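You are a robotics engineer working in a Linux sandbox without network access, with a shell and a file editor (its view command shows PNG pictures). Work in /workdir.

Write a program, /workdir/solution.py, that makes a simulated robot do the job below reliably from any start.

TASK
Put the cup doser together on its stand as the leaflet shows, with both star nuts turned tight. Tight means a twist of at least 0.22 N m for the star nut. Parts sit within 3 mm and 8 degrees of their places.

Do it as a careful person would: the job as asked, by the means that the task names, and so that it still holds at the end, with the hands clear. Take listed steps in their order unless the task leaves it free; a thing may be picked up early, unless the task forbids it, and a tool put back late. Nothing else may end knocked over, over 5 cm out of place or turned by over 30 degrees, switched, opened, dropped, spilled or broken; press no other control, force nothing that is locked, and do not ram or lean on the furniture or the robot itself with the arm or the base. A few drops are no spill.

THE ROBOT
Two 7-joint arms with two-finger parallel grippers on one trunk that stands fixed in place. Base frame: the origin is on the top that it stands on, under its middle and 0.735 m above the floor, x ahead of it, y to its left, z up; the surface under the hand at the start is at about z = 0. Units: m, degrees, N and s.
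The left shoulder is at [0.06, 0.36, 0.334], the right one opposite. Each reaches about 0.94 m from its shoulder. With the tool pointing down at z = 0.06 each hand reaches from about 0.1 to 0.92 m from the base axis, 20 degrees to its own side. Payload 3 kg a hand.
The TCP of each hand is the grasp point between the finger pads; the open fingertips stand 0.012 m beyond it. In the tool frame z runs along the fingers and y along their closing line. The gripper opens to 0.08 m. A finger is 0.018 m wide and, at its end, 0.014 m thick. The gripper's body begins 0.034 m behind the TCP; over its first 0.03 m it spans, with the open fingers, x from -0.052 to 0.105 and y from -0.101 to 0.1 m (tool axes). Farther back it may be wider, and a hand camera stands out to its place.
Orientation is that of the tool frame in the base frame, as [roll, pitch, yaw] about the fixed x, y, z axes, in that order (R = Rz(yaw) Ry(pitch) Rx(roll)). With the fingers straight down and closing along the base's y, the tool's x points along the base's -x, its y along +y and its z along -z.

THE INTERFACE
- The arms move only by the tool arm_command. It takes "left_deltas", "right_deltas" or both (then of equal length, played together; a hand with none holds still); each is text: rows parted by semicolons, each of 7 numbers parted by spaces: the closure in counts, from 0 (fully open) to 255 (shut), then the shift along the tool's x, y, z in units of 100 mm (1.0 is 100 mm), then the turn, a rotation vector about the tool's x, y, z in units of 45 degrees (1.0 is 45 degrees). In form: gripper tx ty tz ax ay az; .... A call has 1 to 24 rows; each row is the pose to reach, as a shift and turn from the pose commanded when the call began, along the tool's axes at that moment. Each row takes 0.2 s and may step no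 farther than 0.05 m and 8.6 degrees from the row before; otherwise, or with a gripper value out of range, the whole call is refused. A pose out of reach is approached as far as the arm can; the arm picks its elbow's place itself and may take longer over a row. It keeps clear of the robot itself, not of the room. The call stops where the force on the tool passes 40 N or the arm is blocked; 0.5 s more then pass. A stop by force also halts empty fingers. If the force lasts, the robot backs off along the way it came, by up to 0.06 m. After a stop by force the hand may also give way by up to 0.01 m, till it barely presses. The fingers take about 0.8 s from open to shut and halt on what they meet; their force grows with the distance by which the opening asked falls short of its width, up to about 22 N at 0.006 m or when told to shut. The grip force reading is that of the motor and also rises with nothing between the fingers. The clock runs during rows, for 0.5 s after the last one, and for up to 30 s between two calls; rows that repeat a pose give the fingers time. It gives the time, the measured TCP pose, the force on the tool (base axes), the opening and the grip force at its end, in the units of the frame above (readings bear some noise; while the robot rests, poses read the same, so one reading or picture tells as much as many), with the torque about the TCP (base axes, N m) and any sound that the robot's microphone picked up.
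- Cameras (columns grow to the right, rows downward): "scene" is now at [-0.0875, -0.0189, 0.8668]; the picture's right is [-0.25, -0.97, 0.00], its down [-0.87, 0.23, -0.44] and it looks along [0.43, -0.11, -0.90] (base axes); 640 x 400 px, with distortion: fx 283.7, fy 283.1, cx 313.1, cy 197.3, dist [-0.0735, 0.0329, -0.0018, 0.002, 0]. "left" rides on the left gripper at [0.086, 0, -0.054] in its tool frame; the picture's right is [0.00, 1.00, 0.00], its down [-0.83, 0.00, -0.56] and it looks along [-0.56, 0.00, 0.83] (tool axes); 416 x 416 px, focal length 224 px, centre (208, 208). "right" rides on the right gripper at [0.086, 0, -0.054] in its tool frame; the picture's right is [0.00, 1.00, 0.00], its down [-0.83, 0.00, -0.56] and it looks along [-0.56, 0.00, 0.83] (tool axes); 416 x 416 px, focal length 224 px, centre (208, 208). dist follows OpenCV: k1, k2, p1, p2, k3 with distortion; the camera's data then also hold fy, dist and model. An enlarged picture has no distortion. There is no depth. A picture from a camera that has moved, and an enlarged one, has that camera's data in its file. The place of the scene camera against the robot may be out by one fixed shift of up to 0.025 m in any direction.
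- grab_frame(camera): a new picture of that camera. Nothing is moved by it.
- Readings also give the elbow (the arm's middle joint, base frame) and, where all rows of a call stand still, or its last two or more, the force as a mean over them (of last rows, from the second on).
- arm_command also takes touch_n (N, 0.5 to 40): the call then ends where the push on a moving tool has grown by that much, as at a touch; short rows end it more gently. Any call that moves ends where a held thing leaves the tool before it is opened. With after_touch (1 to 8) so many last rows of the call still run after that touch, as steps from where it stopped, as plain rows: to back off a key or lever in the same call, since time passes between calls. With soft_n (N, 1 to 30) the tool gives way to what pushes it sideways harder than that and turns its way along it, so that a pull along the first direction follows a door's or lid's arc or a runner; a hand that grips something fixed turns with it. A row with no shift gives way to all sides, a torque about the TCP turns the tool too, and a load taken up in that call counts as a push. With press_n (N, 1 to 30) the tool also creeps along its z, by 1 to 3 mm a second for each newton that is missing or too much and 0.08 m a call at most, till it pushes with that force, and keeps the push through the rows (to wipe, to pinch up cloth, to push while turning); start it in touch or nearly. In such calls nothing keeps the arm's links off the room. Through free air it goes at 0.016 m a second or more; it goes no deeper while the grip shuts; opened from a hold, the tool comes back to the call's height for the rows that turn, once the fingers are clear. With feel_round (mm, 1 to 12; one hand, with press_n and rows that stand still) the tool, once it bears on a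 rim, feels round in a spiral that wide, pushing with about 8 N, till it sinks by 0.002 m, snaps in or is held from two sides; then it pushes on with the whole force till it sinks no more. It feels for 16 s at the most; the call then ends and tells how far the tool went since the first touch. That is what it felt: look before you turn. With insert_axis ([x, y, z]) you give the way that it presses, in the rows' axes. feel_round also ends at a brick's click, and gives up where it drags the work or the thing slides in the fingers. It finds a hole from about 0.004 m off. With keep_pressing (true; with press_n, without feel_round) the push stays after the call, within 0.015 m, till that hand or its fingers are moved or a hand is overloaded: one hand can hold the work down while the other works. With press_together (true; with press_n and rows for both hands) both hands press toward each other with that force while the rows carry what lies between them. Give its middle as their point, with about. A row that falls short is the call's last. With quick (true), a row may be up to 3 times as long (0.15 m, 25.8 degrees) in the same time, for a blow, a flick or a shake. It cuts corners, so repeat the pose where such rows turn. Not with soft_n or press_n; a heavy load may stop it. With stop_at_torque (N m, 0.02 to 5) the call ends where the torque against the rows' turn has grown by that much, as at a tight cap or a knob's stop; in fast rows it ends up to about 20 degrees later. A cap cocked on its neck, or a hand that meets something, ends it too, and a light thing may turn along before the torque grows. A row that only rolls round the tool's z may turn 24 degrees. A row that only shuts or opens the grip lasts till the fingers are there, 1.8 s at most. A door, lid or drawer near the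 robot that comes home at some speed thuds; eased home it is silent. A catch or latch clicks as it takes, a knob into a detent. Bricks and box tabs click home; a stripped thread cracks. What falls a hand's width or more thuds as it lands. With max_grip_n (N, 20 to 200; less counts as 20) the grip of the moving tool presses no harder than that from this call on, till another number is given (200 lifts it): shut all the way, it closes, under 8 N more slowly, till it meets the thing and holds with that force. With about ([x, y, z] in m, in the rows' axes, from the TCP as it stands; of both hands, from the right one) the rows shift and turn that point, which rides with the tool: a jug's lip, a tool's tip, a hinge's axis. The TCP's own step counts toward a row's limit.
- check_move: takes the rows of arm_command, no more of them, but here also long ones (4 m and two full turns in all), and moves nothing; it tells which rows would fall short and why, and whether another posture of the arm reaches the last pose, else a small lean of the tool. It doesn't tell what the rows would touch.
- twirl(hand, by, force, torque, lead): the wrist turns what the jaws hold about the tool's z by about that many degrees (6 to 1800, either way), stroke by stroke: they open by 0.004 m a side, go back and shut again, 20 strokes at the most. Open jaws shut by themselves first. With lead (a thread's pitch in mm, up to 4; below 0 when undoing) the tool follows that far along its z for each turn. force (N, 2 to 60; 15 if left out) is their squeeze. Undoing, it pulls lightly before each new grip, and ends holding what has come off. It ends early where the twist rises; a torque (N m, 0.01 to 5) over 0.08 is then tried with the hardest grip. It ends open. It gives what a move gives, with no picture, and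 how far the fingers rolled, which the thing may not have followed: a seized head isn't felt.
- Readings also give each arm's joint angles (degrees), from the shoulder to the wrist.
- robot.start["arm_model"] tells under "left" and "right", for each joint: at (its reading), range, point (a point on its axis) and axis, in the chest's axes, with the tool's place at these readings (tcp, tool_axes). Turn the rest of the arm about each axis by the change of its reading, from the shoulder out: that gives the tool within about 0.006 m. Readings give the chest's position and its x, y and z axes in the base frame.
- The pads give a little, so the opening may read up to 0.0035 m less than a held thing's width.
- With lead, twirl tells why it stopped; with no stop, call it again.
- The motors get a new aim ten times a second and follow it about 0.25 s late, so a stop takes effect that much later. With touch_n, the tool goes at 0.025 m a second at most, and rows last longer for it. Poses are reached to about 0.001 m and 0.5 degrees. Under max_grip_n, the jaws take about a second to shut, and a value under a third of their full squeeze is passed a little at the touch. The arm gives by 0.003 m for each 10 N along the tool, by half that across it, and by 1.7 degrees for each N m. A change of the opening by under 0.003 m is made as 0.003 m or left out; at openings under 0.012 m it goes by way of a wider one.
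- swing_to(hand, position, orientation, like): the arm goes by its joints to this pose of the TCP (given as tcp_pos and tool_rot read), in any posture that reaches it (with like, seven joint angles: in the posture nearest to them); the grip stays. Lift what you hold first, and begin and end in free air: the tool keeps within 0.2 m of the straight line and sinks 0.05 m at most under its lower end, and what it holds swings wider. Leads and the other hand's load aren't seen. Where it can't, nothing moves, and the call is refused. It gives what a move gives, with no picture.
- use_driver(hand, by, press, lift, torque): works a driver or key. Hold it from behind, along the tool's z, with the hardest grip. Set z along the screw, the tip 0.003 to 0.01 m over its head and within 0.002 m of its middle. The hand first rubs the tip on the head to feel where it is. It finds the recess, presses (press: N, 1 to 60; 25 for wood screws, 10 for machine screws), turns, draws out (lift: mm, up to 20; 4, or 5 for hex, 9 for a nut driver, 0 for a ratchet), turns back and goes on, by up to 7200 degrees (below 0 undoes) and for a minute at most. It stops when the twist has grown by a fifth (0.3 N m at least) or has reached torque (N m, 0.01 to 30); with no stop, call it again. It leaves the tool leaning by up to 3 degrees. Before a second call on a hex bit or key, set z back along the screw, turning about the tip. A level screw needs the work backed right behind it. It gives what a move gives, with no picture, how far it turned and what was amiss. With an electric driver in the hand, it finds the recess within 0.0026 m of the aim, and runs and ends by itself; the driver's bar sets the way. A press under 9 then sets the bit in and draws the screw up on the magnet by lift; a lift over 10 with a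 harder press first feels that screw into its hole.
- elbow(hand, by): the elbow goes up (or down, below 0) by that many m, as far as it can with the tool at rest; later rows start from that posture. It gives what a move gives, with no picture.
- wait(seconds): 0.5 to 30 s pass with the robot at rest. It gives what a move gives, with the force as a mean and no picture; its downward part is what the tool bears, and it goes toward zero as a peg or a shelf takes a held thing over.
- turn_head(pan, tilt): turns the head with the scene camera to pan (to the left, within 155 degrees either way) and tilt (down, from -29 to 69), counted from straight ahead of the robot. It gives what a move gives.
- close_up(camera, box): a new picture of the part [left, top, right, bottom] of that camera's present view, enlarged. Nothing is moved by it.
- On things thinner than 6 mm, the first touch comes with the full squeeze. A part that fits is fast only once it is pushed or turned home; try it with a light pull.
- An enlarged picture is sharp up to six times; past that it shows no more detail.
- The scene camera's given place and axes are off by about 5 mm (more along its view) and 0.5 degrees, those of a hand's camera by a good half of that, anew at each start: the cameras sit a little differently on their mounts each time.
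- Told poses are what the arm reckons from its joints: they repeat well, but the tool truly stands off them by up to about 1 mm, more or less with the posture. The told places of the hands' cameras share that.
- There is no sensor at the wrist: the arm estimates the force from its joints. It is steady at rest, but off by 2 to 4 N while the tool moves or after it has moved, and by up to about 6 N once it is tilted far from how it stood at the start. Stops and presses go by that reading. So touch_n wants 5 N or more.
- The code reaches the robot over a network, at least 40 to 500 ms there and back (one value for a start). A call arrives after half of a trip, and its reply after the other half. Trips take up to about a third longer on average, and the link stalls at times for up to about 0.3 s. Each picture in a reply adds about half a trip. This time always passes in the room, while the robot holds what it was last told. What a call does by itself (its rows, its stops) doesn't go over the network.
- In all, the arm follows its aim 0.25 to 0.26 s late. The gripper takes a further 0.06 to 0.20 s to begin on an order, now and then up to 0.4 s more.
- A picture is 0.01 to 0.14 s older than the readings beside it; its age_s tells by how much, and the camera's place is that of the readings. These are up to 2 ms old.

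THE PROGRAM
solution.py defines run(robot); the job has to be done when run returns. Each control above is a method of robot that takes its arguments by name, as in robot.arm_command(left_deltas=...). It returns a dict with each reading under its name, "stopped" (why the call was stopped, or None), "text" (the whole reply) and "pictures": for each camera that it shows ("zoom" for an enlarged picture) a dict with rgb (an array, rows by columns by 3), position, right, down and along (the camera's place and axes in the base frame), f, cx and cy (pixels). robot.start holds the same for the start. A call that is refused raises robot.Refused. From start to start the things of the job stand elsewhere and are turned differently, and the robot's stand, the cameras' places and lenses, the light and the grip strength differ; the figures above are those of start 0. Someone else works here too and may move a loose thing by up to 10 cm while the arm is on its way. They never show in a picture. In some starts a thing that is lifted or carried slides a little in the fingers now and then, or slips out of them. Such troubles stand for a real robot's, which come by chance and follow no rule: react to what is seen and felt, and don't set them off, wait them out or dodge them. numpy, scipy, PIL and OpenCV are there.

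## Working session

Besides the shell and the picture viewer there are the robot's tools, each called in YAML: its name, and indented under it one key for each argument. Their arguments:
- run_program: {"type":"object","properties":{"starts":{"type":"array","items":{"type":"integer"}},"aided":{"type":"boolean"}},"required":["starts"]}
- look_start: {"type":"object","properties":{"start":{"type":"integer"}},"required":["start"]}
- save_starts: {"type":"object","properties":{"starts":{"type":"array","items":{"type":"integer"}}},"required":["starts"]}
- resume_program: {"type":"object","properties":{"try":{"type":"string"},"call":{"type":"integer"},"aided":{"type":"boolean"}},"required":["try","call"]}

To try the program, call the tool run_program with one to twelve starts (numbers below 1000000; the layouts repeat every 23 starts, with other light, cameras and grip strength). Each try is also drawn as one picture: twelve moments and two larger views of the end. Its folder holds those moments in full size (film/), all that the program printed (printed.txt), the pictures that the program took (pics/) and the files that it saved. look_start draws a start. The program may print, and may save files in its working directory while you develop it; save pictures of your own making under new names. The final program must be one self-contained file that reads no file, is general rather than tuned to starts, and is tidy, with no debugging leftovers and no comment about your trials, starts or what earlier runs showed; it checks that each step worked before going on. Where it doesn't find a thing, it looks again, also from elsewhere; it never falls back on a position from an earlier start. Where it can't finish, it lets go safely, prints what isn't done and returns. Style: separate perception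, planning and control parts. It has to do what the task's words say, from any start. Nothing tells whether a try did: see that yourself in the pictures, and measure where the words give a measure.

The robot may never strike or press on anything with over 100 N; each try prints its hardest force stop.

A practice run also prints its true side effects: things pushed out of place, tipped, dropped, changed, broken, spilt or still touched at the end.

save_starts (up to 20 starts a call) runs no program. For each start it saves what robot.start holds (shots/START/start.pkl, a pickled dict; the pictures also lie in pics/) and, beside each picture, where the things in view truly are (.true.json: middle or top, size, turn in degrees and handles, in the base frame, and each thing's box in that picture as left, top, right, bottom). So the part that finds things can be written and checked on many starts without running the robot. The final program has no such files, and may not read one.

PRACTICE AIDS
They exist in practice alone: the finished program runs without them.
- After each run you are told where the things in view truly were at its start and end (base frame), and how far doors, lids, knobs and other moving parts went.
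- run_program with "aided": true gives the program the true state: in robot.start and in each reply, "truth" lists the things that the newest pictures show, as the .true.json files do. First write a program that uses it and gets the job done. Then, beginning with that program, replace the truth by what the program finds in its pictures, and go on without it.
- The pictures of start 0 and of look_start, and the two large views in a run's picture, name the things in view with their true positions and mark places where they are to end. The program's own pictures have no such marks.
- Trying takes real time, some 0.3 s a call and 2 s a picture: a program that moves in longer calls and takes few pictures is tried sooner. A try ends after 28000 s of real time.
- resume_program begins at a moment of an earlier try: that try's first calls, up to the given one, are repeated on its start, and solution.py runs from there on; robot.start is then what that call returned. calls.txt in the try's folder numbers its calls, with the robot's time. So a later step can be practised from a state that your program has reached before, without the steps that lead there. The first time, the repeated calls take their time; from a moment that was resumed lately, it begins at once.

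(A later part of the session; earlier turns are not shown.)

run_program:
  starts: [8,3,0,5]

```text
start 8: the program ran to its end; ended at 1708 s after 570 calls; force stops 0; side effects: none; picture: runs/017_start8/film.png
truly, at the start (base frame, m): thrust ring middle [0.197, -0.015, 0.005], turned -102.0 degrees; cup disc middle [0.427, 0.187, 0.013], turned -55.0 degrees; dose spacer middle [0.324, -0.519, 0.007], turned 55.0 degrees; liner disc middle [0.393, -0.39, 0.013], turned -87.0 degrees; dosing cup middle [0.128, -0.026, 0.019], turned -72.0 degrees; cup liner middle [0.272, -0.339, 0.02], turned 39.0 degrees; dosing cup middle [0.216, -0.113, 0.019], turned 24.0 degrees; dosing cup middle [0.292, 0.347, 0.019], turned 155.0 degrees; cup liner middle [0.333, -0.251, 0.02], turned 175.0 degrees; dosing cup middle [0.106, 0.069, 0.019], turned 88.0 degrees; cup liner middle [0.594, -0.514, 0.02], turned 72.0 degrees; dosing cup middle [0.49, 0.418, 0.019], turned 13.0 degrees; cup liner middle [0.472, -0.512, 0.02], turned -131.0 degrees; dosing cup middle [0.368, 0.409, 0.019], turned -130.0 degrees; cup liner middle [0.473, -0.634, 0.02], turned -45.0 degrees; post sleeve middle [0.656, -0.376, 0.036], turned 76.0 degrees
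truly, at the end (base frame, m): cup disc middle [0.39, -0.09, 0.039], turned -30.0 degrees; liner disc middle [0.39, -0.09, 0.079], turned -30.0 degrees; dosing cup middle [0.343, -0.117, 0.037], turned 35.0 degrees; cup liner middle [0.343, -0.063, 0.062], turned 14.0 degrees; cup liner middle [0.343, -0.117, 0.062], turned 161.0 degrees; cup liner middle [0.391, -0.145, 0.063], turned -178.0 degrees; dosing cup middle [0.438, -0.118, 0.037], turned -94.0 degrees; cup liner middle [0.438, -0.118, 0.062], turned 52.0 degrees; dosing cup middle [0.437, -0.063, 0.037], turned 102.0 degrees; cup liner middle [0.437, -0.063, 0.062], turned -86.0 degrees; dosing cup middle [0.342, -0.063, 0.037], turned 107.0 degrees; cup liner middle [0.391, -0.035, 0.062], turned 28.0 degrees; post sleeve middle [0.39, -0.203, 0.048], turned 108.0 degrees; leaf scraper middle [0.391, -0.17, 0.093], turned -92.0 degrees; star nut middle [0.39, -0.202, 0.114], turned 140.0 degrees; star nut middle [0.39, -0.09, 0.103], turned -46.0 degrees
[567] >> The cup doser is assembled. 1 [570] END real 1603 cpu 128

start 3: the program ran to its end; ended at 374 s after 227 calls; force stops 0; side effects: none; picture: runs/017_start3/film.png
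truly, at the start (base frame, m): thrust ring middle [0.022, 0.219, 0.005], turned 47.0 degrees; cup disc middle [0.351, 0.269, 0.013], turned -76.0 degrees; dose spacer middle [0.003, -0.121, 0.007], turned 58.0 degrees; liner disc middle [0.295, -0.254, 0.013], turned -83.0 degrees; dosing cup middle [0.175, 0.144, 0.019], turned -59.0 degrees; cup liner middle [0.2, -0.091, 0.02], turned 156.0 degrees; dosing cup middle [0.605, 0.446, 0.019], turned 7.0 degrees; cup liner middle [0.375, -0.379, 0.02], turned 167.0 degrees; dosing cup middle [0.292, 0.565, 0.019], turned -37.0 degrees; cup liner middle [0.33, -0.463, 0.02], turned 175.0 degrees; dosing cup middle [0.434, 0.436, 0.019], turned -38.0 degrees; cup liner middle [0.433, -0.371, 0.02], turned -105.0 degrees; dosing cup middle [0.237, 0.5, 0.019], turned 102.0 degrees; cup liner middle [0.505, -0.344, 0.02], turned -78.0 degrees; dosing cup middle [0.332, 0.409, 0.019], turned -171.0 degrees; cup liner middle [0.471, -0.482, 0.02], turned 100.0 degrees
truly, at the end (base frame, m): thrust ring middle [0.022, 0.219, 0.005], turned 47.0 degrees; cup disc middle [0.351, 0.269, 0.013], turned -76.0 degrees; dose spacer middle [0.003, -0.121, 0.007], turned 58.0 degrees; liner disc middle [0.295, -0.254, 0.013], turned -83.0 degrees; dosing cup middle [0.175, 0.144, 0.019], turned -59.0 degrees; cup liner middle [0.2, -0.091, 0.02], turned 156.0 degrees; dosing cup middle [0.605, 0.446, 0.019], turned 7.0 degrees; cup liner middle [0.375, -0.379, 0.02], turned 167.0 degrees; dosing cup middle [0.292, 0.565, 0.019], turned -37.0 degrees; cup liner middle [0.33, -0.463, 0.02], turned 175.0 degrees; dosing cup middle [0.434, 0.436, 0.019], turned -38.0 degrees; cup liner middle [0.433, -0.371, 0.02], turned -105.0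 degrees; dosing cup middle [0.237, 0.5, 0.019], turned 102.0 degrees; cup liner middle [0.505, -0.344, 0.02], turned -78.0 degrees; dosing cup middle [0.332, 0.409, 0.019], turned -171.0 degrees; cup liner middle [0.471, -0.482, 0.02], turned 100.0 degrees
[165] >> Trying again: the thrust ring could not be taken.
[184] >> Trying again: the thrust ring could not be taken.
[203] >> Trying again: the thrust ring could not be taken.
[222] >> Not finished: the thrust ring could not be taken. Still to be fitted: thrust ring, cup disc, dosing cup, dosing cup, dosing cup, dosing cup, dosing cup, dosing cup, dose spacer, liner disc, cup liner, cup liner, cup liner, cup liner, cup liner, cup liner, scraper, star nut, star nut. 8 [227] END real 365 cpu 105

start 0: the program ran to its end; ended at 588 s after 335 calls; force stops 0; side effects: none; picture: runs/017_start0/film.png
truly, at the start (base frame, m): thrust ring middle [0.231, 0.03, 0.005], turned -116.0 degrees; cup disc middle [0.434, 0.091, 0.013], turned -88.0 degrees; dose spacer middle [0.274, -0.558, 0.007], turned 88.0 degrees; liner disc middle [0.417, -0.481, 0.013], turned -91.0 degrees; dosing cup middle [0.399, 0.228, 0.019], turned 143.0 degrees; dosing cup middle [0.122, 0.216, 0.019], turned 88.0 degrees; cup liner middle [0.2, -0.183, 0.02], turned 78.0 degrees; dosing cup middle [0.272, 0.153, 0.019], turned -29.0 degrees; cup liner middle [0.571, -0.486, 0.02], turned -121.0 degrees; dosing cup middle [0.211, -0.058, 0.019], turned 106.0 degrees; cup liner middle [0.464, -0.697, 0.02], turned 78.0 degrees; dosing cup middle [0.593, 0.1, 0.019], turned -73.0 degrees; cup liner middle [0.238, -0.35, 0.02], turned -174.0 degrees; dosing cup middle [0.624, 0.166, 0.019], turned 16.0 degrees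; cup liner middle [0.524, -0.35, 0.02], turned -103.0 degrees; post sleeve middle [0.525, -0.218, 0.036], turned 23.0 degrees
truly, at the end (base frame, m): cup disc middle [0.39, -0.19, 0.039], turned -91.0 degrees; liner disc middle [0.417, -0.481, 0.013], turned -91.0 degrees; dosing cup middle [0.437, -0.218, 0.037], turned 38.0 degrees; dosing cup middle [0.122, 0.216, 0.019], turned 88.0 degrees; cup liner middle [0.2, -0.183, 0.02], turned 78.0 degrees; dosing cup middle [0.389, -0.245, 0.037], turned -30.0 degrees; cup liner middle [0.571, -0.486, 0.02], turned -121.0 degrees; dosing cup middle [0.211, -0.058, 0.019], turned 106.0 degrees; cup liner middle [0.464, -0.697, 0.02], turned 78.0 degrees; dosing cup middle [0.593, 0.1, 0.019], turned -73.0 degrees; cup liner middle [0.238, -0.35, 0.02], turned -174.0 degrees; dosing cup middle [0.438, -0.164, 0.037], turned 15.0 degrees; cup liner middle [0.524, -0.35, 0.02], turned -103.0 degrees; post sleeve middle [0.391, -0.302, 0.048], turned 127.0 degrees; leaf scraper middle [0.357, -0.026, 0.01], turned 150.0 degrees; star nut middle [0.509, -0.04, 0.011], turned 60.0 degrees
[277] >> Trying again: the dosing cup could not be taken.
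[295] >> Trying again: the dosing cup could not be taken.
[313] >> Trying again: the dosing cup could not be taken.
[331] >> Not finished: the dosing cup could not be taken. Still to be fitted: dosing cup, dosing cup, dosing cup, dose spacer, liner disc, cup liner, cup liner, cup liner, cup liner, cup liner, cup liner, scraper, star nut, star nut. 8 [335] END real 570 cpu 109

start 5: the program ran to its end; ended at 1374 s after 570 calls; force stops 0; side effects: none; picture: runs/017_start5/film.png
truly, at the start (base frame, m): thrust ring middle [0.271, 0.395, 0.005], turned 13.0 degrees; cup disc middle [0.401, 0.336, 0.013], turned -82.0 degrees; dose spacer middle [0.114, -0.179, 0.007], turned 89.0 degrees; liner disc middle [0.441, -0.192, 0.013], turned 9.0 degrees; dosing cup middle [0.237, 0.088, 0.019], turned -105.0 degrees; cup liner middle [0.305, -0.251, 0.02], turned 125.0 degrees; dosing cup middle [0.19, 0.46, 0.019], turned -84.0 degrees; cup liner middle [0.138, 0.04, 0.02], turned -3.0 degrees; dosing cup middle [0.464, 0.627, 0.019], turned -125.0 degrees; cup liner middle [0.291, -0.314, 0.02], turned 149.0 degrees; dosing cup middle [0.202, 0.537, 0.019], turned -141.0 degrees; cup liner middle [0.182, -0.075, 0.02], turned 144.0 degrees; dosing cup middle [0.481, 0.5, 0.019], turned 86.0 degrees; cup liner middle [0.541, -0.409, 0.02], turned 21.0 degrees; dosing cup middle [0.285, 0.469, 0.019], turned -140.0 degrees; cup liner middle [0.605, -0.326, 0.02], turned -35.0 degrees
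truly, at the end (base frame, m): thrust ring middle [0.39, 0.11, 0.021], turned -17.0 degrees; cup disc middle [0.39, 0.11, 0.039], turned -90.0 degrees; liner disc middle [0.39, 0.11, 0.079], turned 30.0 degrees; cup liner middle [0.438, 0.082, 0.062], turned 85.0 degrees; dosing cup middle [0.342, 0.082, 0.037], turned -130.0 degrees; cup liner middle [0.343, 0.083, 0.062], turned 174.0 degrees; dosing cup middle [0.438, 0.083, 0.037], turned -109.0 degrees; cup liner middle [0.438, 0.138, 0.062], turned 164.0 degrees; dosing cup middle [0.342, 0.137, 0.037], turned -75.0 degrees; cup liner middle [0.391, 0.055, 0.062], turned -171.0 degrees; dosing cup middle [0.391, 0.055, 0.037], turned 172.0 degrees; cup liner middle [0.342, 0.137, 0.063], turned 88.0 degrees; dosing cup middle [0.391, 0.165, 0.037], turned -36.0 degrees; cup liner middle [0.391, 0.165, 0.062], turned 27.0 degrees; post sleeve middle [0.39, -0.001, 0.048], turned -92.0 degrees; leaf scraper middle [0.534, 0.196, 0.01], turned -68.0 degrees
[567] >> Trying again: the scraper cannot be gripped where it lies.
[567] >> Trying again: the scraper cannot be gripped where it lies.
[567] >> Trying again: the scraper cannot be gripped where it lies.
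[567] >> Not finished: the scraper cannot be gripped where it lies. Still to be fitted: scraper, star nut, star nut. 9 [570] END real 1374 cpu 158
```

View /workdir/runs/017_start8/film.png

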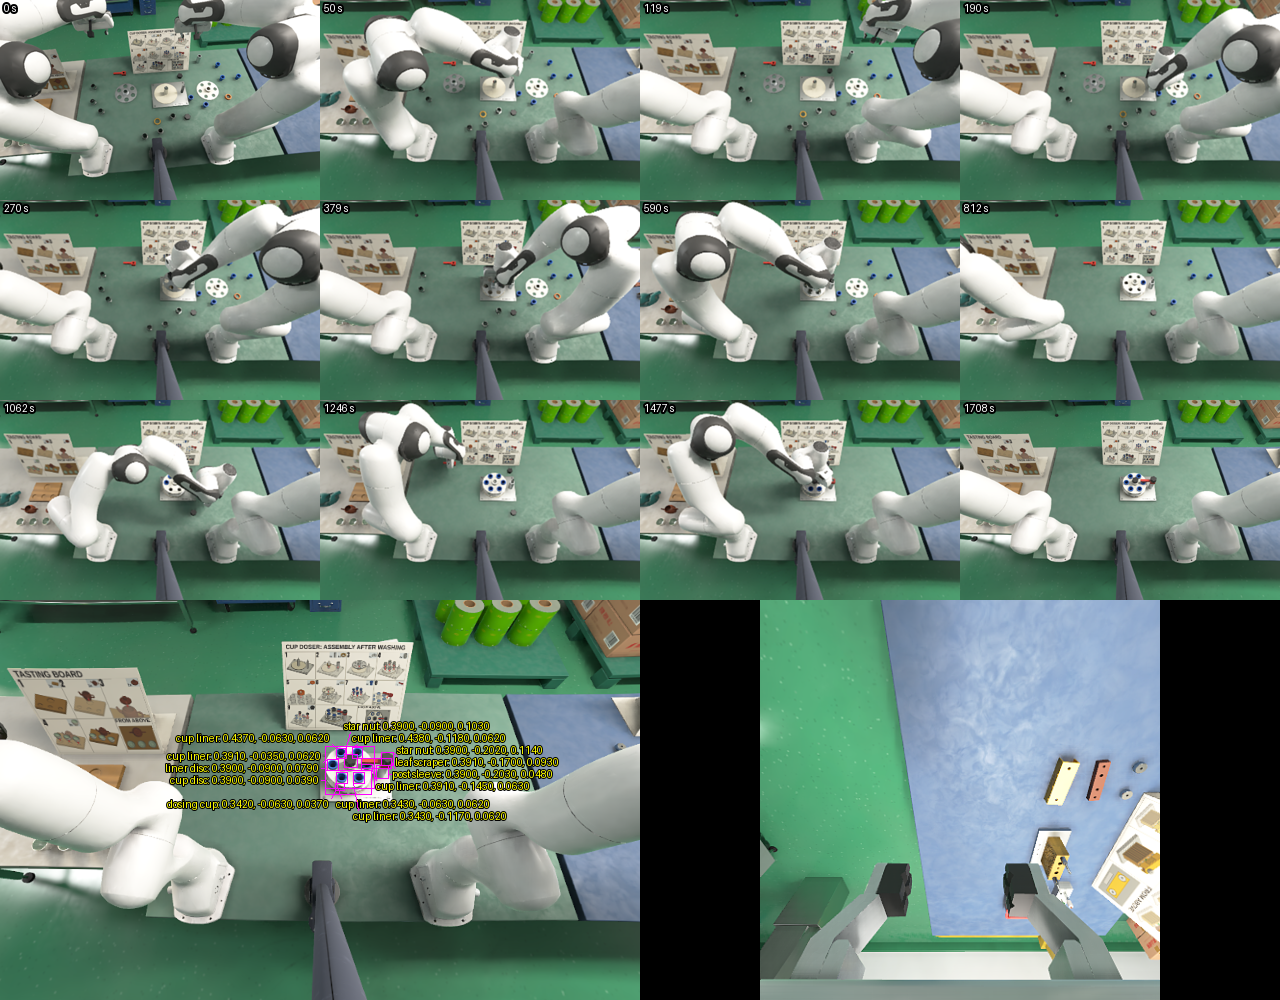

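```bash
cd /workdir && awk '/==== 17/,0' runs/017_start8/dev.txt | grep -v "  fit p.*height_over" | cut -c1-420
```

```text
[490] fit_part ==== 17 scraper t=1232.1 real=1230 cpu=115
[492]   swung left 2 [ 25.2  21.7  -8.8 125.4   5.9  33.4 -81. ] dq [ 8.  0. -8. -0.  5.  0. -4.] elbow off 0.017 err 0.0009 0.18
[493]   locate p108 review scraper sup 0.79 shown 1.00 col 0.71 d [-1.16 -1.41 -0.39] r [ 0.02 -0.   -0.13]
[493] grip left scraper [0.597, 0.235] cost 11.6 tilt 0 q [ 25.2  21.7  -8.8 125.4   5.9  33.4 -81. ] t=1240.5 real=1235 cpu=116
[495]   locate p109 grip scraper sup 0.78 shown 1.00 col 0.79 d [ 0.06 -0.13 -0.07] r [0.21 0.05 0.18]
[498] line_up left w 0.0298 held [ 0.4798  0.     19.1017] t=1253.6 real=1244 cpu=116
[499]   swung left 2 [ 56.4  29.1   3.4 103.6  -2.3  47.3 -29.4] dq [-3.  0.  3.  0. -2. -0.  1.] elbow off 0.006 err 0.0007 0.29
[500]   fit p110 measure_load scraper sup 0.66 shown 0.88 col 0.83 d [ 0.24 -0.26  0.07] r [-0.22 -0.02  0.24]
[500]   locate p110 measure_load scraper sup 0.68 shown 0.88 col 0.82 d [ 0.28 -0.36  0.09] r [-0.51 -0.26  0.21]
[500]   fit p110 sight_seat stand sup 0.92 shown 0.12 d [-0.02 -0.36 -0.15] r [ 0.02 -0.02 -0.03]
[502]   fit p111 measure_load scraper sup 0.65 shown 0.88 col 0.83 d [-0.15 -0.05  0.02] r [-0.06 -0.01 -0.16]
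[502]   locate p111 measure_load scraper sup 0.65 shown 0.88 col 0.83 d [-0.13 -0.08  0.01] r [-0.15 -0.16 -0.18]
[502]   fit p111 sight_seat stand sup 0.93 shown 0.09 d [0.34 0.46 0.03] r [ 0.   -0.01 -0.09]
[505] slide_home seated 102.0 short 0.0 t=1267.8 real=1263 cpu=117
[506]   pushed 7  to 114.0 at 114.1 F [-0.8, -2.3, -1.0]
[507]   pushed 14  to 102.0 at 103.2 F [-1.8, -2.0, -1.1]
[510]   fit p112 sight_seat stand sup 0.80 shown 0.17 d [-0.15 -0.29  0.  ] r [ 0.01 -0.01  0.09]
[510] HEIGHT scraper 1.7 tcp 0.1631
[510] fit_part ==== 18 star nut t=1276.5 real=1273 cpu=117
[512]   swung left 2 [ 66.3  25.1   9.2 119.6  -7.1  35.6 -34. ] dq [-10.   0.  10.  -0.  -7.   0.   6.] elbow off 0.021 err 0.0005 0.49
[513]   locate p113 review star nut sup 0.74 shown 1.00 col 0.98 d [ 0.8  -0.31  0.22] r [-0.03  0.01 -0.01]
[513] grip left star nut [0.207, -0.207] cost 7.3 tilt 0 q [ 66.3  25.1   9.2 119.6  -7.1  35.6 -34. ] t=1284.2 real=1280 cpu=120
[515]   locate p114 grip star nut sup 0.84 shown 1.00 col 0.98 d [-0.21 -0.32  0.25] r [ 0.   -0.01 -0.2 ]
[518] line_up left w 0.0335 held [-0.1225  0.     24.2011] t=1297.6 real=1287 cpu=120
[520]   swung left 4 [ 93.4  19.3 -40.1 125.   18.4  41.3 116.1] dq [-21. -12.  23.   2. -20.  -7.  13.] elbow off 0.079 err 0.0003 0.23
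[521]   fit p115 measure_load star nut sup 0.59 shown 0.85 col 0.99 d [-0.37 -0.05  0.08] r [ 0.01 -0.02  0.12]
[521]   locate p115 measure_load star nut sup 0.60 shown 0.85 col 0.99 d [-0.44 -0.37  0.34] r [-0.02 -0.13  0.19]
[521]   fit p115 sight_seat stand sup 0.61 shown 0.21 d [-0.61  0.14 -0.34] r [-0.01 -0.04  0.05]
[523]   fit p116 measure_load star nut sup 0.61 shown 0.85 col 1.00 d [ 0.03 -0.09  0.06] r [ 0.   -0.02 -0.07]
[523]   locate p116 measure_load star nut sup 0.61 shown 0.85 col 1.00 d [ 0.01 -0.37  0.27] r [-0.05 -0.2  -0.1 ]
[523]   fit p116 sight_seat stand sup 0.70 shown 0.12 d [-0.13 -0.11 -0.03] r [-0.01 -0.01  0.08]
[526] screw_on seated 116.0 q [ 90.7  23.7 -36.6 125.1  22.7  37.5 113.2] held [ 0.1013  0.2918 24.0613] t=1317.4 real=1304 cpu=121
[527]   pushed 6  to 123.0 at 123.9 F [1.3, -0.1, -0.9]
[528]   call arm_command left {'press_n': 5} stopped: None [0.3898, -0.0897, 0.1228] F [-2.2, 0.4, 3.8] T [-0.02, 0.13, -0.01] w 0.0335 {'t': 1325.1}
[530]   caught True [(0.1239, -0.9), (0.1228, 3.8), (0.1229, -14.1), (0.1228, -1.2)]
[531]   call twirl left {'by': 720, 'lead': 1.25, 'torque': 0.4} stopped: None [0.3905, -0.0893, 0.1195] F [1.2, 0.2, -1.0] T [-0.02, 0.12, 0.08] w 0.0518 {'t': 1381.2, 'fingers rolled': 720.0, 'strokes': 6}
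[532]   fit p117 sight_seat stand sup 0.77 shown 0.19 d [ 0.64 -0.26 -0.78] r [-0.   -0.01 -0.06]
[532] HEIGHT star nut 5.2 tcp 0.1195
[533]   call twirl left {'by': 720, 'lead': 1.25, 'torque': 0.4} stopped: None [0.3901, -0.0894, 0.1163] F [0.7, 2.3, -2.2] T [-0.17, 0.09, 0.12] w 0.0518 {'t': 1436.5, 'fingers rolled': 720.0, 'strokes': 6}
[534]   fit p118 sight_seat stand sup 0.79 shown 0.17 d [ 0.01 -0.19 -0.77] r [0.02 0.01 0.  ]
[534] HEIGHT star nut 2.4 tcp 0.1163
[535]   call twirl left {'by': 720, 'lead': 1.25, 'torque': 0.4} stopped: the twist at the wrist rose to the torque asked for [0.3905, -0.0895, 0.1146] F [0.0, 0.9, -1.3] T [0.0, 0.0, 0.06] w 0.0518 {'t': 1477.0, 'fingers rolled': 431.0, 'strokes': 5}
[536]   fit p119 sight_seat stand sup 0.73 shown 0.11 d [-0.13  0.77 -0.59] r [ 0.01 -0.01 -0.15]
[536] HEIGHT star nut 0.8 tcp 0.1146
[539]   fit p120 sight_seat stand sup 0.69 shown 0.20 d [-0.01  0.07 -0.  ] r [ 0.03  0.   -0.07]
[539] HEIGHT star nut -0.0 tcp 0.169
[539] fit_part ==== 19 star nut t=1481.8 real=1444 cpu=122
[541]   swung left 2 [44.8 49.1  7.9 77.1 -7.4 54.2 41.8] dq [-5.  0.  7.  0. -7. -0.  3.] elbow off 0.016 err 0.0006 0.17
[542]   locate p121 review star nut sup 0.57 shown 1.00 col 0.99 d [-0.31  0.37  0.09] r [ 0.01  0.   -1.  ]
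[542] grip left star nut [0.53, -0.211] cost 6.7 tilt 0 q [44.8 49.1  7.9 77.1 -7.4 54.2 41.8] t=1493.9 real=1452 cpu=125
[544]   locate p122 grip star nut sup 0.74 shown 1.00 col 0.99 d [-0.12  0.04  0.35] r [ 0.01 -0.03  0.2 ]
[547] line_up left w 0.0335 held [-0.5433  0.     24.1995] t=1507.0 real=1459 cpu=125
[548]   swung left 2 [ 59.7  28.7  -0.1 103.2  -0.2  48.5 104.3] dq [-3.  0.  4. -0. -3.  0.  1.] elbow off 0.008 err 0.0009 0.45
[549]   fit p123 measure_load star nut sup 0.68 shown 0.85 col 0.99 d [0.14 0.42 0.19] r [ 0.02 -0.05  0.  ]
[549]   locate p123 measure_load star nut sup 0.69 shown 0.85 col 0.99 d [-0.16  0.07  0.55] r [-0.09 -0.24 -0.09]
[549]   fit p123 sight_seat stand sup 0.73 shown 0.28 d [-0.34 -0.61 -0.38] r [-0.   -0.02  0.16]
[551]   fit p124 measure_load star nut sup 0.61 shown 0.85 col 0.99 d [-0.27 -0.08  0.12] r [-0.    0.01 -0.19]
[551]   locate p124 measure_load star nut sup 0.60 shown 0.85 col 0.99 d [-0.73 -0.5   0.54] r [-0.01  0.16 -0.19]
[551]   fit p124 sight_seat stand sup 0.76 shown 0.24 d [-0.01  0.28 -0.47] r [ 0.01 -0.01  0.05]
[554] screw_on seated 126.4 q [ 59.7  31.   -0.1 103.4  -0.3  46.1 104.3] held [-0.6805  0.3358 23.8936] t=1519.8 real=1470 cpu=126
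[555]   pushed 6  to 134.4 at 141.4 F [0.1, 1.2, -1.4]
[556]   call arm_command left {'press_n': 5} stopped: None [0.3901, -0.2015, 0.1341] F [-1.8, 3.2, 3.0] T [0.0, 0.26, 0.08] w 0.0335 {'t': 1526.9}
[558]   caught True [(0.1414, -1.4), (0.1341, 3.0), (0.1341, -13.9), (0.1341, -1.0)]
[559]   call twirl left {'by': 720, 'lead': 1.25, 'torque': 0.4} stopped: None [0.3901, -0.2017, 0.1311] F [-0.8, 0.4, -2.0] T [0.01, -0.07, 0.04] w 0.0518 {'t': 1583.6, 'fingers rolled': 720.0, 'strokes': 5}
[560]   fit p125 sight_seat stand sup 0.72 shown 0.20 d [ 0.33 -0.36 -0.39] r [ 0.01  0.01 -0.12]
[560] HEIGHT star nut 5.5 tcp 0.1311
[561]   call twirl left {'by': 720, 'lead': 1.25, 'torque': 0.4} stopped: None [0.3904, -0.2015, 0.128] F [1.3, 1.7, -1.0] T [-0.12, 0.07, 0.04] w 0.0518 {'t': 1638.1, 'fingers rolled': 720.0, 'strokes': 5}
[562]   fit p126 sight_seat stand sup 0.73 shown 0.20 d [-0.01  0.27 -0.37] r [0.01 0.01 0.  ]
[562] HEIGHT star nut 3.1 tcp 0.128
[563]   call twirl left {'by': 720, 'lead': 1.25, 'torque': 0.4} stopped: the twist at the wrist rose to the torque asked for [0.3905, -0.2015, 0.1253] F [0.2, 0.2, -2.3] T [0.05, -0.14, -0.1] w 0.0521 {'t': 1687.7, 'fingers rolled': 500.0, 'strokes': 5}
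[564]   fit p127 sight_seat stand sup 0.80 shown 0.09 d [ 0.63  0.09 -0.18] r [ 0.   -0.01 -0.07]
[564] HEIGHT star nut 1.4 tcp 0.1253
[567]   fit p128 sight_seat stand sup 0.88 shown 0.10 d [ 0.09  0.29 -0.15] r [ 0.   -0.   -0.05]
[567] HEIGHT star nut 1.6 tcp 0.1696
[567] >> The cup doser is assembled.
[569]   swung left 2 [-43.5   7.4 -49.4  94.8   5.6  80.2  -3.9] dq [ 46.   2. -49.  -0.   6.   0.  -4.] elbow off 0.025 err 0.0025 0.30
[570] END real 1603 cpu 128
```

```bash
cd /workdir && awk '/==== 1 /,0' runs/017_start3/dev.txt | head -50 | cut -c1-330; echo; grep -n "Trying" runs/017_start0/dev.txt | head -3
```

```text
[65] fit_part ==== 1 thrust ring t=175.7 real=208 cpu=67
[68]   swung left 2 [-66.7   5.5 -24.5  94.9   2.3  80.2  -1.5] dq [ 23.   0. -24.  -0.   2.   0.  -2.] elbow off 0.010 err 0.0016 0.10
[72]   swung right 2 [ 45.5  36.5  49.3 118.1 -40.4  43.9  30. ] dq [-18.   8.  19.  -2. -18.   6.  11.] elbow off 0.065 err 0.0009 0.17
[73]   locate p23 review thrust ring sup 0.61 shown 1.00 col 0.64 d [ 0.03 -0.95  0.09] r [ 0.   -0.01 -3.92]
[73]   locate p23 review star nut sup 0.71 shown 0.98 col 0.91 d [ 0.57 -0.62 -0.15] r [ 0.04 -0.06 -0.99]
[73] grip right thrust ring [0.022, 0.219] cost 73.7 tilt 0 q [ 45.5  36.5  49.3 118.1 -40.4  43.9  30. ] t=204.3 real=225 cpu=71
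[74]   extra {'t': 206.3, 'right hand out of reach, approached as far as the arm can': "row 2 (row 2: the arm would meet the robot's body; short by 0.009 m and 0.0 degrees)"}
[75]   extra {'t': 207.1, 'right hand out of reach, approached as far as the arm can': "row 1 (row 1: the arm would meet the robot's body; short by 0.019 m and 0.0 degrees)"}
[77]   locate p24 review thrust ring sup 0.64 shown 1.00 col 0.65 d [ 0.01 -0.19  0.01] r [-0.   -0.   -3.19]
[77]   locate p24 review star nut sup 0.69 shown 0.91 col 0.90 d [-0.17 -0.35 -0.14] r [ 0.04 -0.06 -0.14]
[77] grip right thrust ring [0.022, 0.219] cost 73.4 tilt 0 q [ 45.6  36.4  49.2 118.4 -40.5  43.6  30.2] t=208.1 real=229 cpu=71
[78]   extra {'t': 210.1, 'right hand out of reach, approached as far as the arm can': "row 2 (row 2: the arm would meet the robot's body; short by 0.009 m and 0.0 degrees)"}
[79]   extra {'t': 210.9, 'right hand out of reach, approached as far as the arm can': "row 1 (row 1: the arm would meet the robot's body; short by 0.019 m and 0.0 degrees)"}
[81]   locate p25 review thrust ring sup 0.63 shown 1.00 col 0.64 d [ 0.11 -0.47  0.02] r [ 0.   -0.01  1.2 ]
[81]   locate p25 review star nut sup 0.71 shown 1.00 col 0.90 d [-0.32 -0.45 -0.27] r [ 0.04 -0.05  0.25]
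[81] grip right thrust ring [0.022, 0.219] cost 72.7 tilt 0 q [ 46.   36.1  48.8 118.4 -40.7  43.7  30.5] t=211.9 real=231 cpu=72
[82]   extra {'t': 213.8, 'right hand out of reach, approached as far as the arm can': "row 2 (row 2: the arm would meet the robot's body; short by 0.009 m and 0.0 degrees)"}
[83]   extra {'t': 214.8, 'right hand out of reach, approached as far as the arm can': "row 1 (row 1: the arm would meet the robot's body; short by 0.019 m and 0.0 degrees)"}
[85]   locate p26 review thrust ring sup 0.64 shown 1.00 col 0.64 d [ 0.09 -0.31 -0.01] r [ 0.01 -0.01  4.67]
[85]   locate p26 review star nut sup 0.72 shown 0.98 col 0.90 d [ 0.04 -0.26 -0.25] r [ 0.03 -0.05 -0.49]
[85] grip right thrust ring [0.022, 0.218] cost 72.2 tilt 0 q [ 45.6  36.2  49.  118.6 -40.4  43.3  30.1] t=215.9 real=234 cpu=73
[86]   extra {'t': 217.9, 'right hand out of reach, approached as far as the arm can': "row 2 (row 2: the arm would meet the robot's body; short by 0.009 m and 0.0 degrees)"}
[87]   extra {'t': 218.7, 'right hand out of reach, approached as far as the arm can': "row 1 (row 1: the arm would meet the robot's body; short by 0.019 m and 0.0 degrees)"}
[89]   locate p27 review thrust ring sup 0.63 shown 1.00 col 0.63 d [-0.1   0.16  0.02] r [0.03 0.01 4.32]
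[89]   locate p27 review star nut sup 0.70 shown 1.00 col 0.91 d [ 0.25  0.41 -0.23] r [ 0.05 -0.05  0.25]
[89] >> Trying again: the thrust ring could not be taken.
[90] fit_part ==== 1 thrust ring t=221.6 real=238 cpu=73
[91]   swung right 1 [ 45.4  36.5  49.5 118.4 -41.3  44.1  30.9] dq [-18.   9.  19.  -2. -19.   7.  12.] elbow off 0.066 err 0.0005 0.52
[92]   locate p28 review thrust ring sup 0.63 shown 1.00 col 0.63 d [-0.19  0.16 -0.01] r [ 0.02  0.   -1.88]
[92]   locate p28 review star nut sup 0.68 shown 1.00 col 0.90 d [-0.23  0.05 -0.22] r [ 0.06 -0.05  0.55]
[92] grip right thrust ring [0.022, 0.219] cost 72.7 tilt 0 q [ 45.4  36.5  49.5 118.4 -41.3  44.1  30.9] t=224.4 real=241 cpu=75
[93]   extra {'t': 226.4, 'right hand out of reach, approached as far as the arm can': "row 2 (row 2: the arm would meet the robot's body; short by 0.009 m and 0.0 degrees)"}
[94]   extra {'t': 227.2, 'right hand out of reach, approached as far as the arm can': "row 1 (row 1: the arm would meet the robot's body; short by 0.018 m and 0.0 degrees)"}
[96]   locate p29 review thrust ring sup 0.63 shown 1.00 col 0.64 d [ 0.23 -0.23  0.02] r [0.02 0.01 3.69]
[96]   locate p29 review star nut sup 0.68 shown 1.00 col 0.91 d [ 0.21 -0.16 -0.25] r [ 0.04 -0.05 -0.7 ]
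[96] grip right thrust ring [0.022, 0.218] cost 72.3 tilt 0 q [ 45.1  36.5  49.6 118.5 -40.8  43.8  30.8] t=228.2 real=244 cpu=76
[97]   extra {'t': 230.1, 'right hand out of reach, approached as far as the arm can': "row 2 (row 2: the arm would meet the robot's body; short by 0.009 m and 0.0 degrees)"}
[98]   extra {'t': 230.9, 'right hand out of reach, approached as far as the arm can': "row 1 (row 1: the arm would meet the robot's body; short by 0.019 m and 0.0 degrees)"}
[100]   locate p30 review thrust ring sup 0.61 shown 1.00 col 0.63 d [-0.13  0.11 -0.01] r [0.   0.   0.94]
[100]   locate p30 review star nut sup 0.70 shown 1.00 col 0.91 d [-0.19  0.13 -0.24] r [ 0.05 -0.05  0.35]
[100] grip right thrust ring [0.022, 0.219] cost 72.5 tilt 0 q [ 45.1  36.5  49.6 118.5 -40.8  43.8  30.4] t=231.9 real=247 cpu=76
[101]   extra {'t': 233.8, 'right hand out of reach, approached as far as the arm can': "row 2 (row 2: the arm would meet the robot's body; short by 0.009 m and 0.0 degrees)"}
[102]   extra {'t': 234.6, 'right hand out of reach, approached as far as the arm can': "row 1 (row 1: the arm would meet the robot's body; short by 0.019 m and 0.0 degrees)"}
[104]   locate p31 review thrust ring sup 0.63 shown 1.00 col 0.64 d [-0.05  0.33  0.05] r [ 0.01 -0.    8.45]
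[104]   locate p31 review star nut sup 0.72 shown 0.99 col 0.91 d [ 0.17  0.27 -0.2 ] r [ 0.05 -0.05 -0.43]
[104] grip right thrust ring [0.022, 0.219] cost 73.0 tilt 0 q [ 45.3  36.4  49.5 118.5 -40.7  43.8  30.4] t=235.6 real=249 cpu=77
[105]   extra {'t': 237.6, 'right hand out of reach, approached as far as the arm can': "row 2 (row 2: the arm would meet the robot's body; short by 0.009 m and 0.0 degrees)"}
[106]   extra {'t': 238.4, 'right hand out of reach, approached as far as the arm can': "row 1 (row 1: the arm would meet the robot's body; short by 0.019 m and 0.0 degrees)"}
[108]   locate p32 review thrust ring sup 0.63 shown 1.00 col 0.63 d [ 0.07 -0.14  0.07] r [ 0.03  0.   -4.99]
[108]   locate p32 review star nut sup 0.71 shown 0.98 col 0.90 d [ 0.07 -0.   -0.2 ] r [ 0.04 -0.07 -0.2 ]

182:[205] >> Trying again: the dosing cup could not be taken.
202:[223] >> Trying again: the dosing cup could not be taken.
222:[241] >> Trying again: the dosing cup could not be taken.
```

```bash
cd /workdir && awk '/==== 6 /,0' runs/017_start0/dev.txt | head -40 | cut -c1-330; echo; grep -n "Trying\|discover\|relocate" runs/017_start5/dev.txt | cut -c1-700
```

```text
[186] fit_part ==== 6 dosing cup t=424.3 real=435 cpu=86
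[188]   swung right 1 [ 52.7  28.   31.1 119.8 -22.9  37.9 -35.6] dq [-32.   4.  32.  -1. -23.   3.  16.] elbow off 0.074 err 0.0019 0.30
[189]   locate p52 review dosing cup sup 0.52 shown 1.00 col 0.62 d [-1.59 -1.88 -0.01] r [ 0.    0.03 -3.01]
[189] grip right dosing cup [0.121, 0.216] cost 5.3 tilt 0 q [ 52.7  28.   31.1 119.8 -22.9  37.9 -35.6] t=431.0 real=441 cpu=88
[190]   extra {'t': 432.8, 'right hand out of reach, approached as far as the arm can': "row 2 (row 2: the arm would meet the robot's body; short by 0.009 m and 0.0 degrees)"}
[191]   extra {'t': 433.6, 'right hand out of reach, approached as far as the arm can': "row 1 (row 1: the arm would meet the robot's body; short by 0.015 m and 0.0 degrees)"}
[193]   locate p53 review dosing cup sup 0.53 shown 1.00 col 0.63 d [ 0.4  -0.03  0.04] r [-0.   -0.01 -3.94]
[193] grip right dosing cup [0.122, 0.216] cost 5.2 tilt 0 q [ 53.1  27.9  30.8 120.2 -23.7  37.6 -35.2] t=434.7 real=445 cpu=88
[194]   extra {'t': 436.5, 'right hand out of reach, approached as far as the arm can': "row 2 (row 2: the arm would meet the robot's body; short by 0.01 m and 0.0 degrees)"}
[195]   extra {'t': 437.3, 'right hand out of reach, approached as far as the arm can': "row 1 (row 1: the arm would meet the robot's body; short by 0.015 m and 0.0 degrees)"}
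[197]   locate p54 review dosing cup sup 0.55 shown 1.00 col 0.59 d [-0.09 -0.    0.02] r [0.   0.   4.04]
[197] grip right dosing cup [0.121, 0.216] cost 5.2 tilt 0 q [ 52.7  28.1  31.1 120.2 -23.1  37.5 -35.3] t=438.4 real=448 cpu=88
[198]   extra {'t': 440.1, 'right hand out of reach, approached as far as the arm can': "row 2 (row 2: the arm would meet the robot's body; short by 0.01 m and 0.0 degrees)"}
[199]   extra {'t': 441.0, 'right hand out of reach, approached as far as the arm can': "row 1 (row 1: the arm would meet the robot's body; short by 0.015 m and 0.0 degrees)"}
[201]   locate p55 review dosing cup sup 0.56 shown 1.00 col 0.60 d [-0.12 -0.13  0.  ] r [-0.02  0.04  2.65]
[201] grip right dosing cup [0.121, 0.216] cost 5.2 tilt 0 q [ 52.6  28.   31.2 120.2 -23.2  37.5 -35.7] t=442.2 real=450 cpu=89
[202]   extra {'t': 443.9, 'right hand out of reach, approached as far as the arm can': "row 2 (row 2: the arm would meet the robot's body; short by 0.01 m and 0.0 degrees)"}
[203]   extra {'t': 444.8, 'right hand out of reach, approached as far as the arm can': "row 1 (row 1: the arm would meet the robot's body; short by 0.015 m and 0.0 degrees)"}
[205]   locate p56 review dosing cup sup 0.54 shown 1.00 col 0.61 d [ 0.14 -0.   -0.01] r [0.03 0.01 4.77]
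[205] >> Trying again: the dosing cup could not be taken.
[205] fit_part ==== 6 dosing cup t=445.8 real=453 cpu=89
[206]   swung right 1 [ 53.   28.   31.  120.  -23.5  38.2 -34.9] dq [-32.   4.  32.  -1. -24.   3.  17.] elbow off 0.074 err 0.0003 0.46
[207]   locate p57 review dosing cup sup 0.56 shown 1.00 col 0.63 d [ 0.37 -0.02  0.  ] r [ 0.03 -0.02  8.2 ]
[207] grip right dosing cup [0.122, 0.216] cost 5.2 tilt 0 q [ 53.   28.   31.  120.  -23.5  38.2 -34.9] t=449.0 real=457 cpu=90
[208]   extra {'t': 450.8, 'right hand out of reach, approached as far as the arm can': "row 2 (row 2: the arm would meet the robot's body; short by 0.01 m and 0.0 degrees)"}
[209]   extra {'t': 451.6, 'right hand out of reach, approached as far as the arm can': "row 1 (row 1: the arm would meet the robot's body; short by 0.015 m and 0.0 degrees)"}
[211]   locate p58 review dosing cup sup 0.56 shown 1.00 col 0.61 d [-0.05  0.29 -0.02] r [0.03 0.03 3.4 ]
[211] grip right dosing cup [0.122, 0.216] cost 5.2 tilt 0 q [ 52.3  28.   31.3 120.6 -23.4  36.9 -35.7] t=452.7 real=460 cpu=91
[212]   extra {'t': 454.5, 'right hand out of reach, approached as far as the arm can': "row 2 (row 2: the arm would meet the robot's body; short by 0.01 m and 0.0 degrees)"}
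[213]   extra {'t': 455.4, 'right hand out of reach, approached as far as the arm can': "row 1 (row 1: the arm would meet the robot's body; short by 0.015 m and 0.0 degrees)"}
[215]   locate p59 review dosing cup sup 0.57 shown 1.00 col 0.63 d [-0.27 -0.1  -0.03] r [-0.01  0.02  2.75]
[215] grip right dosing cup [0.122, 0.216] cost 5.2 tilt 0 q [ 52.8  28.1  31.  120.1 -23.8  37.8 -35.3] t=456.4 real=463 cpu=91
[216]   extra {'t': 458.1, 'right hand out of reach, approached as far as the arm can': "row 2 (row 2: the arm would meet the robot's body; short by 0.01 m and 0.0 degrees)"}
[217]   extra {'t': 459.0, 'right hand out of reach, approached as far as the arm can': "row 1 (row 1: the arm would meet the robot's body; short by 0.015 m and 0.0 degrees)"}
[219]   locate p60 review dosing cup sup 0.55 shown 1.00 col 0.62 d [0.07 0.02 0.02] r [ 0.02 -0.    2.83]
[219] grip right dosing cup [0.122, 0.216] cost 5.2 tilt 0 q [ 52.5  28.2  31.3 120.2 -23.3  37.6 -35.3] t=460.1 real=466 cpu=91
[220]   extra {'t': 461.8, 'right hand out of reach, approached as far as the arm can': "row 2 (row 2: the arm would meet the robot's body; short by 0.01 m and 0.0 degrees)"}
[221]   extra {'t': 462.6, 'right hand out of reach, approached as far as the arm can': "row 1 (row 1: the arm would meet the robot's body; short by 0.015 m and 0.0 degrees)"}
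[223]   locate p61 review dosing cup sup 0.55 shown 1.00 col 0.57 d [-0.24 -0.31  0.02] r [-0.05  0.03  2.81]
[223] >> Trying again: the dosing cup could not be taken.

13:[28]   discover [4, 5, 6, 7, 8, 9, 10, 11] ['liner disc [0.439, -0.191]', 'cup disc [0.402, 0.337]', 'cup liner [0.604, -0.327]', 'dose spacer [0.112, -0.177]', 'thrust ring [0.273, 0.396]', 'cup liner [0.539, -0.409]', 'scraper [0.536, 0.197]', 'cup liner [0.303, -0.25]', 'cup liner [0.181, -0.074]', 'cup liner [0.289, -0.313]', 'dosing cup [0.237, 0.089]', 'cup liner [0.138, 0.041]', 'star nut [0.261, 0.268]', 'post sleeve [0.522, 0.064]', 'star nut [0.19, 0.157]', 'dosing cup [0.468, 0.63]', 'dosing cup [0.484, 0.501]'] missing ['dosing cup']
15:[30]   discover [12] [] missing ['dosing cup']
26:[42]   discover [16] ['dosing cup [0.203, 0.536]', 'dosing cup [0.19, 0.459]', 'dosing cup [0.287, 0.468]'] missing []
43:[62] >> Trying again: the post sleeve has to be gripped anew.
65:[83] relocate thrust ring [0.273, 0.396] t=241.4 real=256 cpu=62
72:[92]   discover [26] [] missing ['dosing cup']
103:[136]   discover [34, 35, 36, 37, 38, 39, 40, 41] ['liner disc [0.439, -0.191]', 'cup disc [0.436, 0.293]', 'cup liner [0.604, -0.327]', 'dose spacer [0.112, -0.177]', 'scraper [0.535, 0.196]', 'cup liner [0.539, -0.409]', 'cup liner [0.303, -0.25]', 'cup liner [0.181, -0.074]', 'cup liner [0.289, -0.313]', 'dosing cup [0.237, 0.089]', 'cup liner [0.138, 0.041]', 'star nut [0.261, 0.268]', 'star nut [0.19, 0.157]', 'dosing cup [0.468, 0.63]', 'dosing cup [0.484, 0.501]'] missing ['dosing cup']
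105:[138]   discover [42] [] missing ['dosing cup']
108:[142]   discover [43] ['dosing cup [0.203, 0.535]', 'dosing cup [0.19, 0.46]', 'dosing cup [0.287, 0.468]'] missing []
188:[229] relocate dosing cup [0.287, 0.468] t=605.6 real=598 cpu=117
219:[263] relocate dosing cup [0.201, 0.539] t=681.2 real=669 cpu=123
252:[307] relocate dosing cup [0.19, 0.46] t=793.0 real=761 cpu=128
438:[567] >> Trying again: the scraper cannot be gripped where it lies.
440:[567] >> Trying again: the scraper cannot be gripped where it lies.
442:[567] >> Trying again: the scraper cannot be gripped where it lies.
444:[567] >> Trying again: the scraper cannot be gripped where it lies.
446:[567] >> Trying again: the scraper cannot be gripped where it lies.
448:[567] >> Trying again: the scraper cannot be gripped where it lies.
450:[567] >> Trying again: the scraper cannot be gripped where it lies.
```

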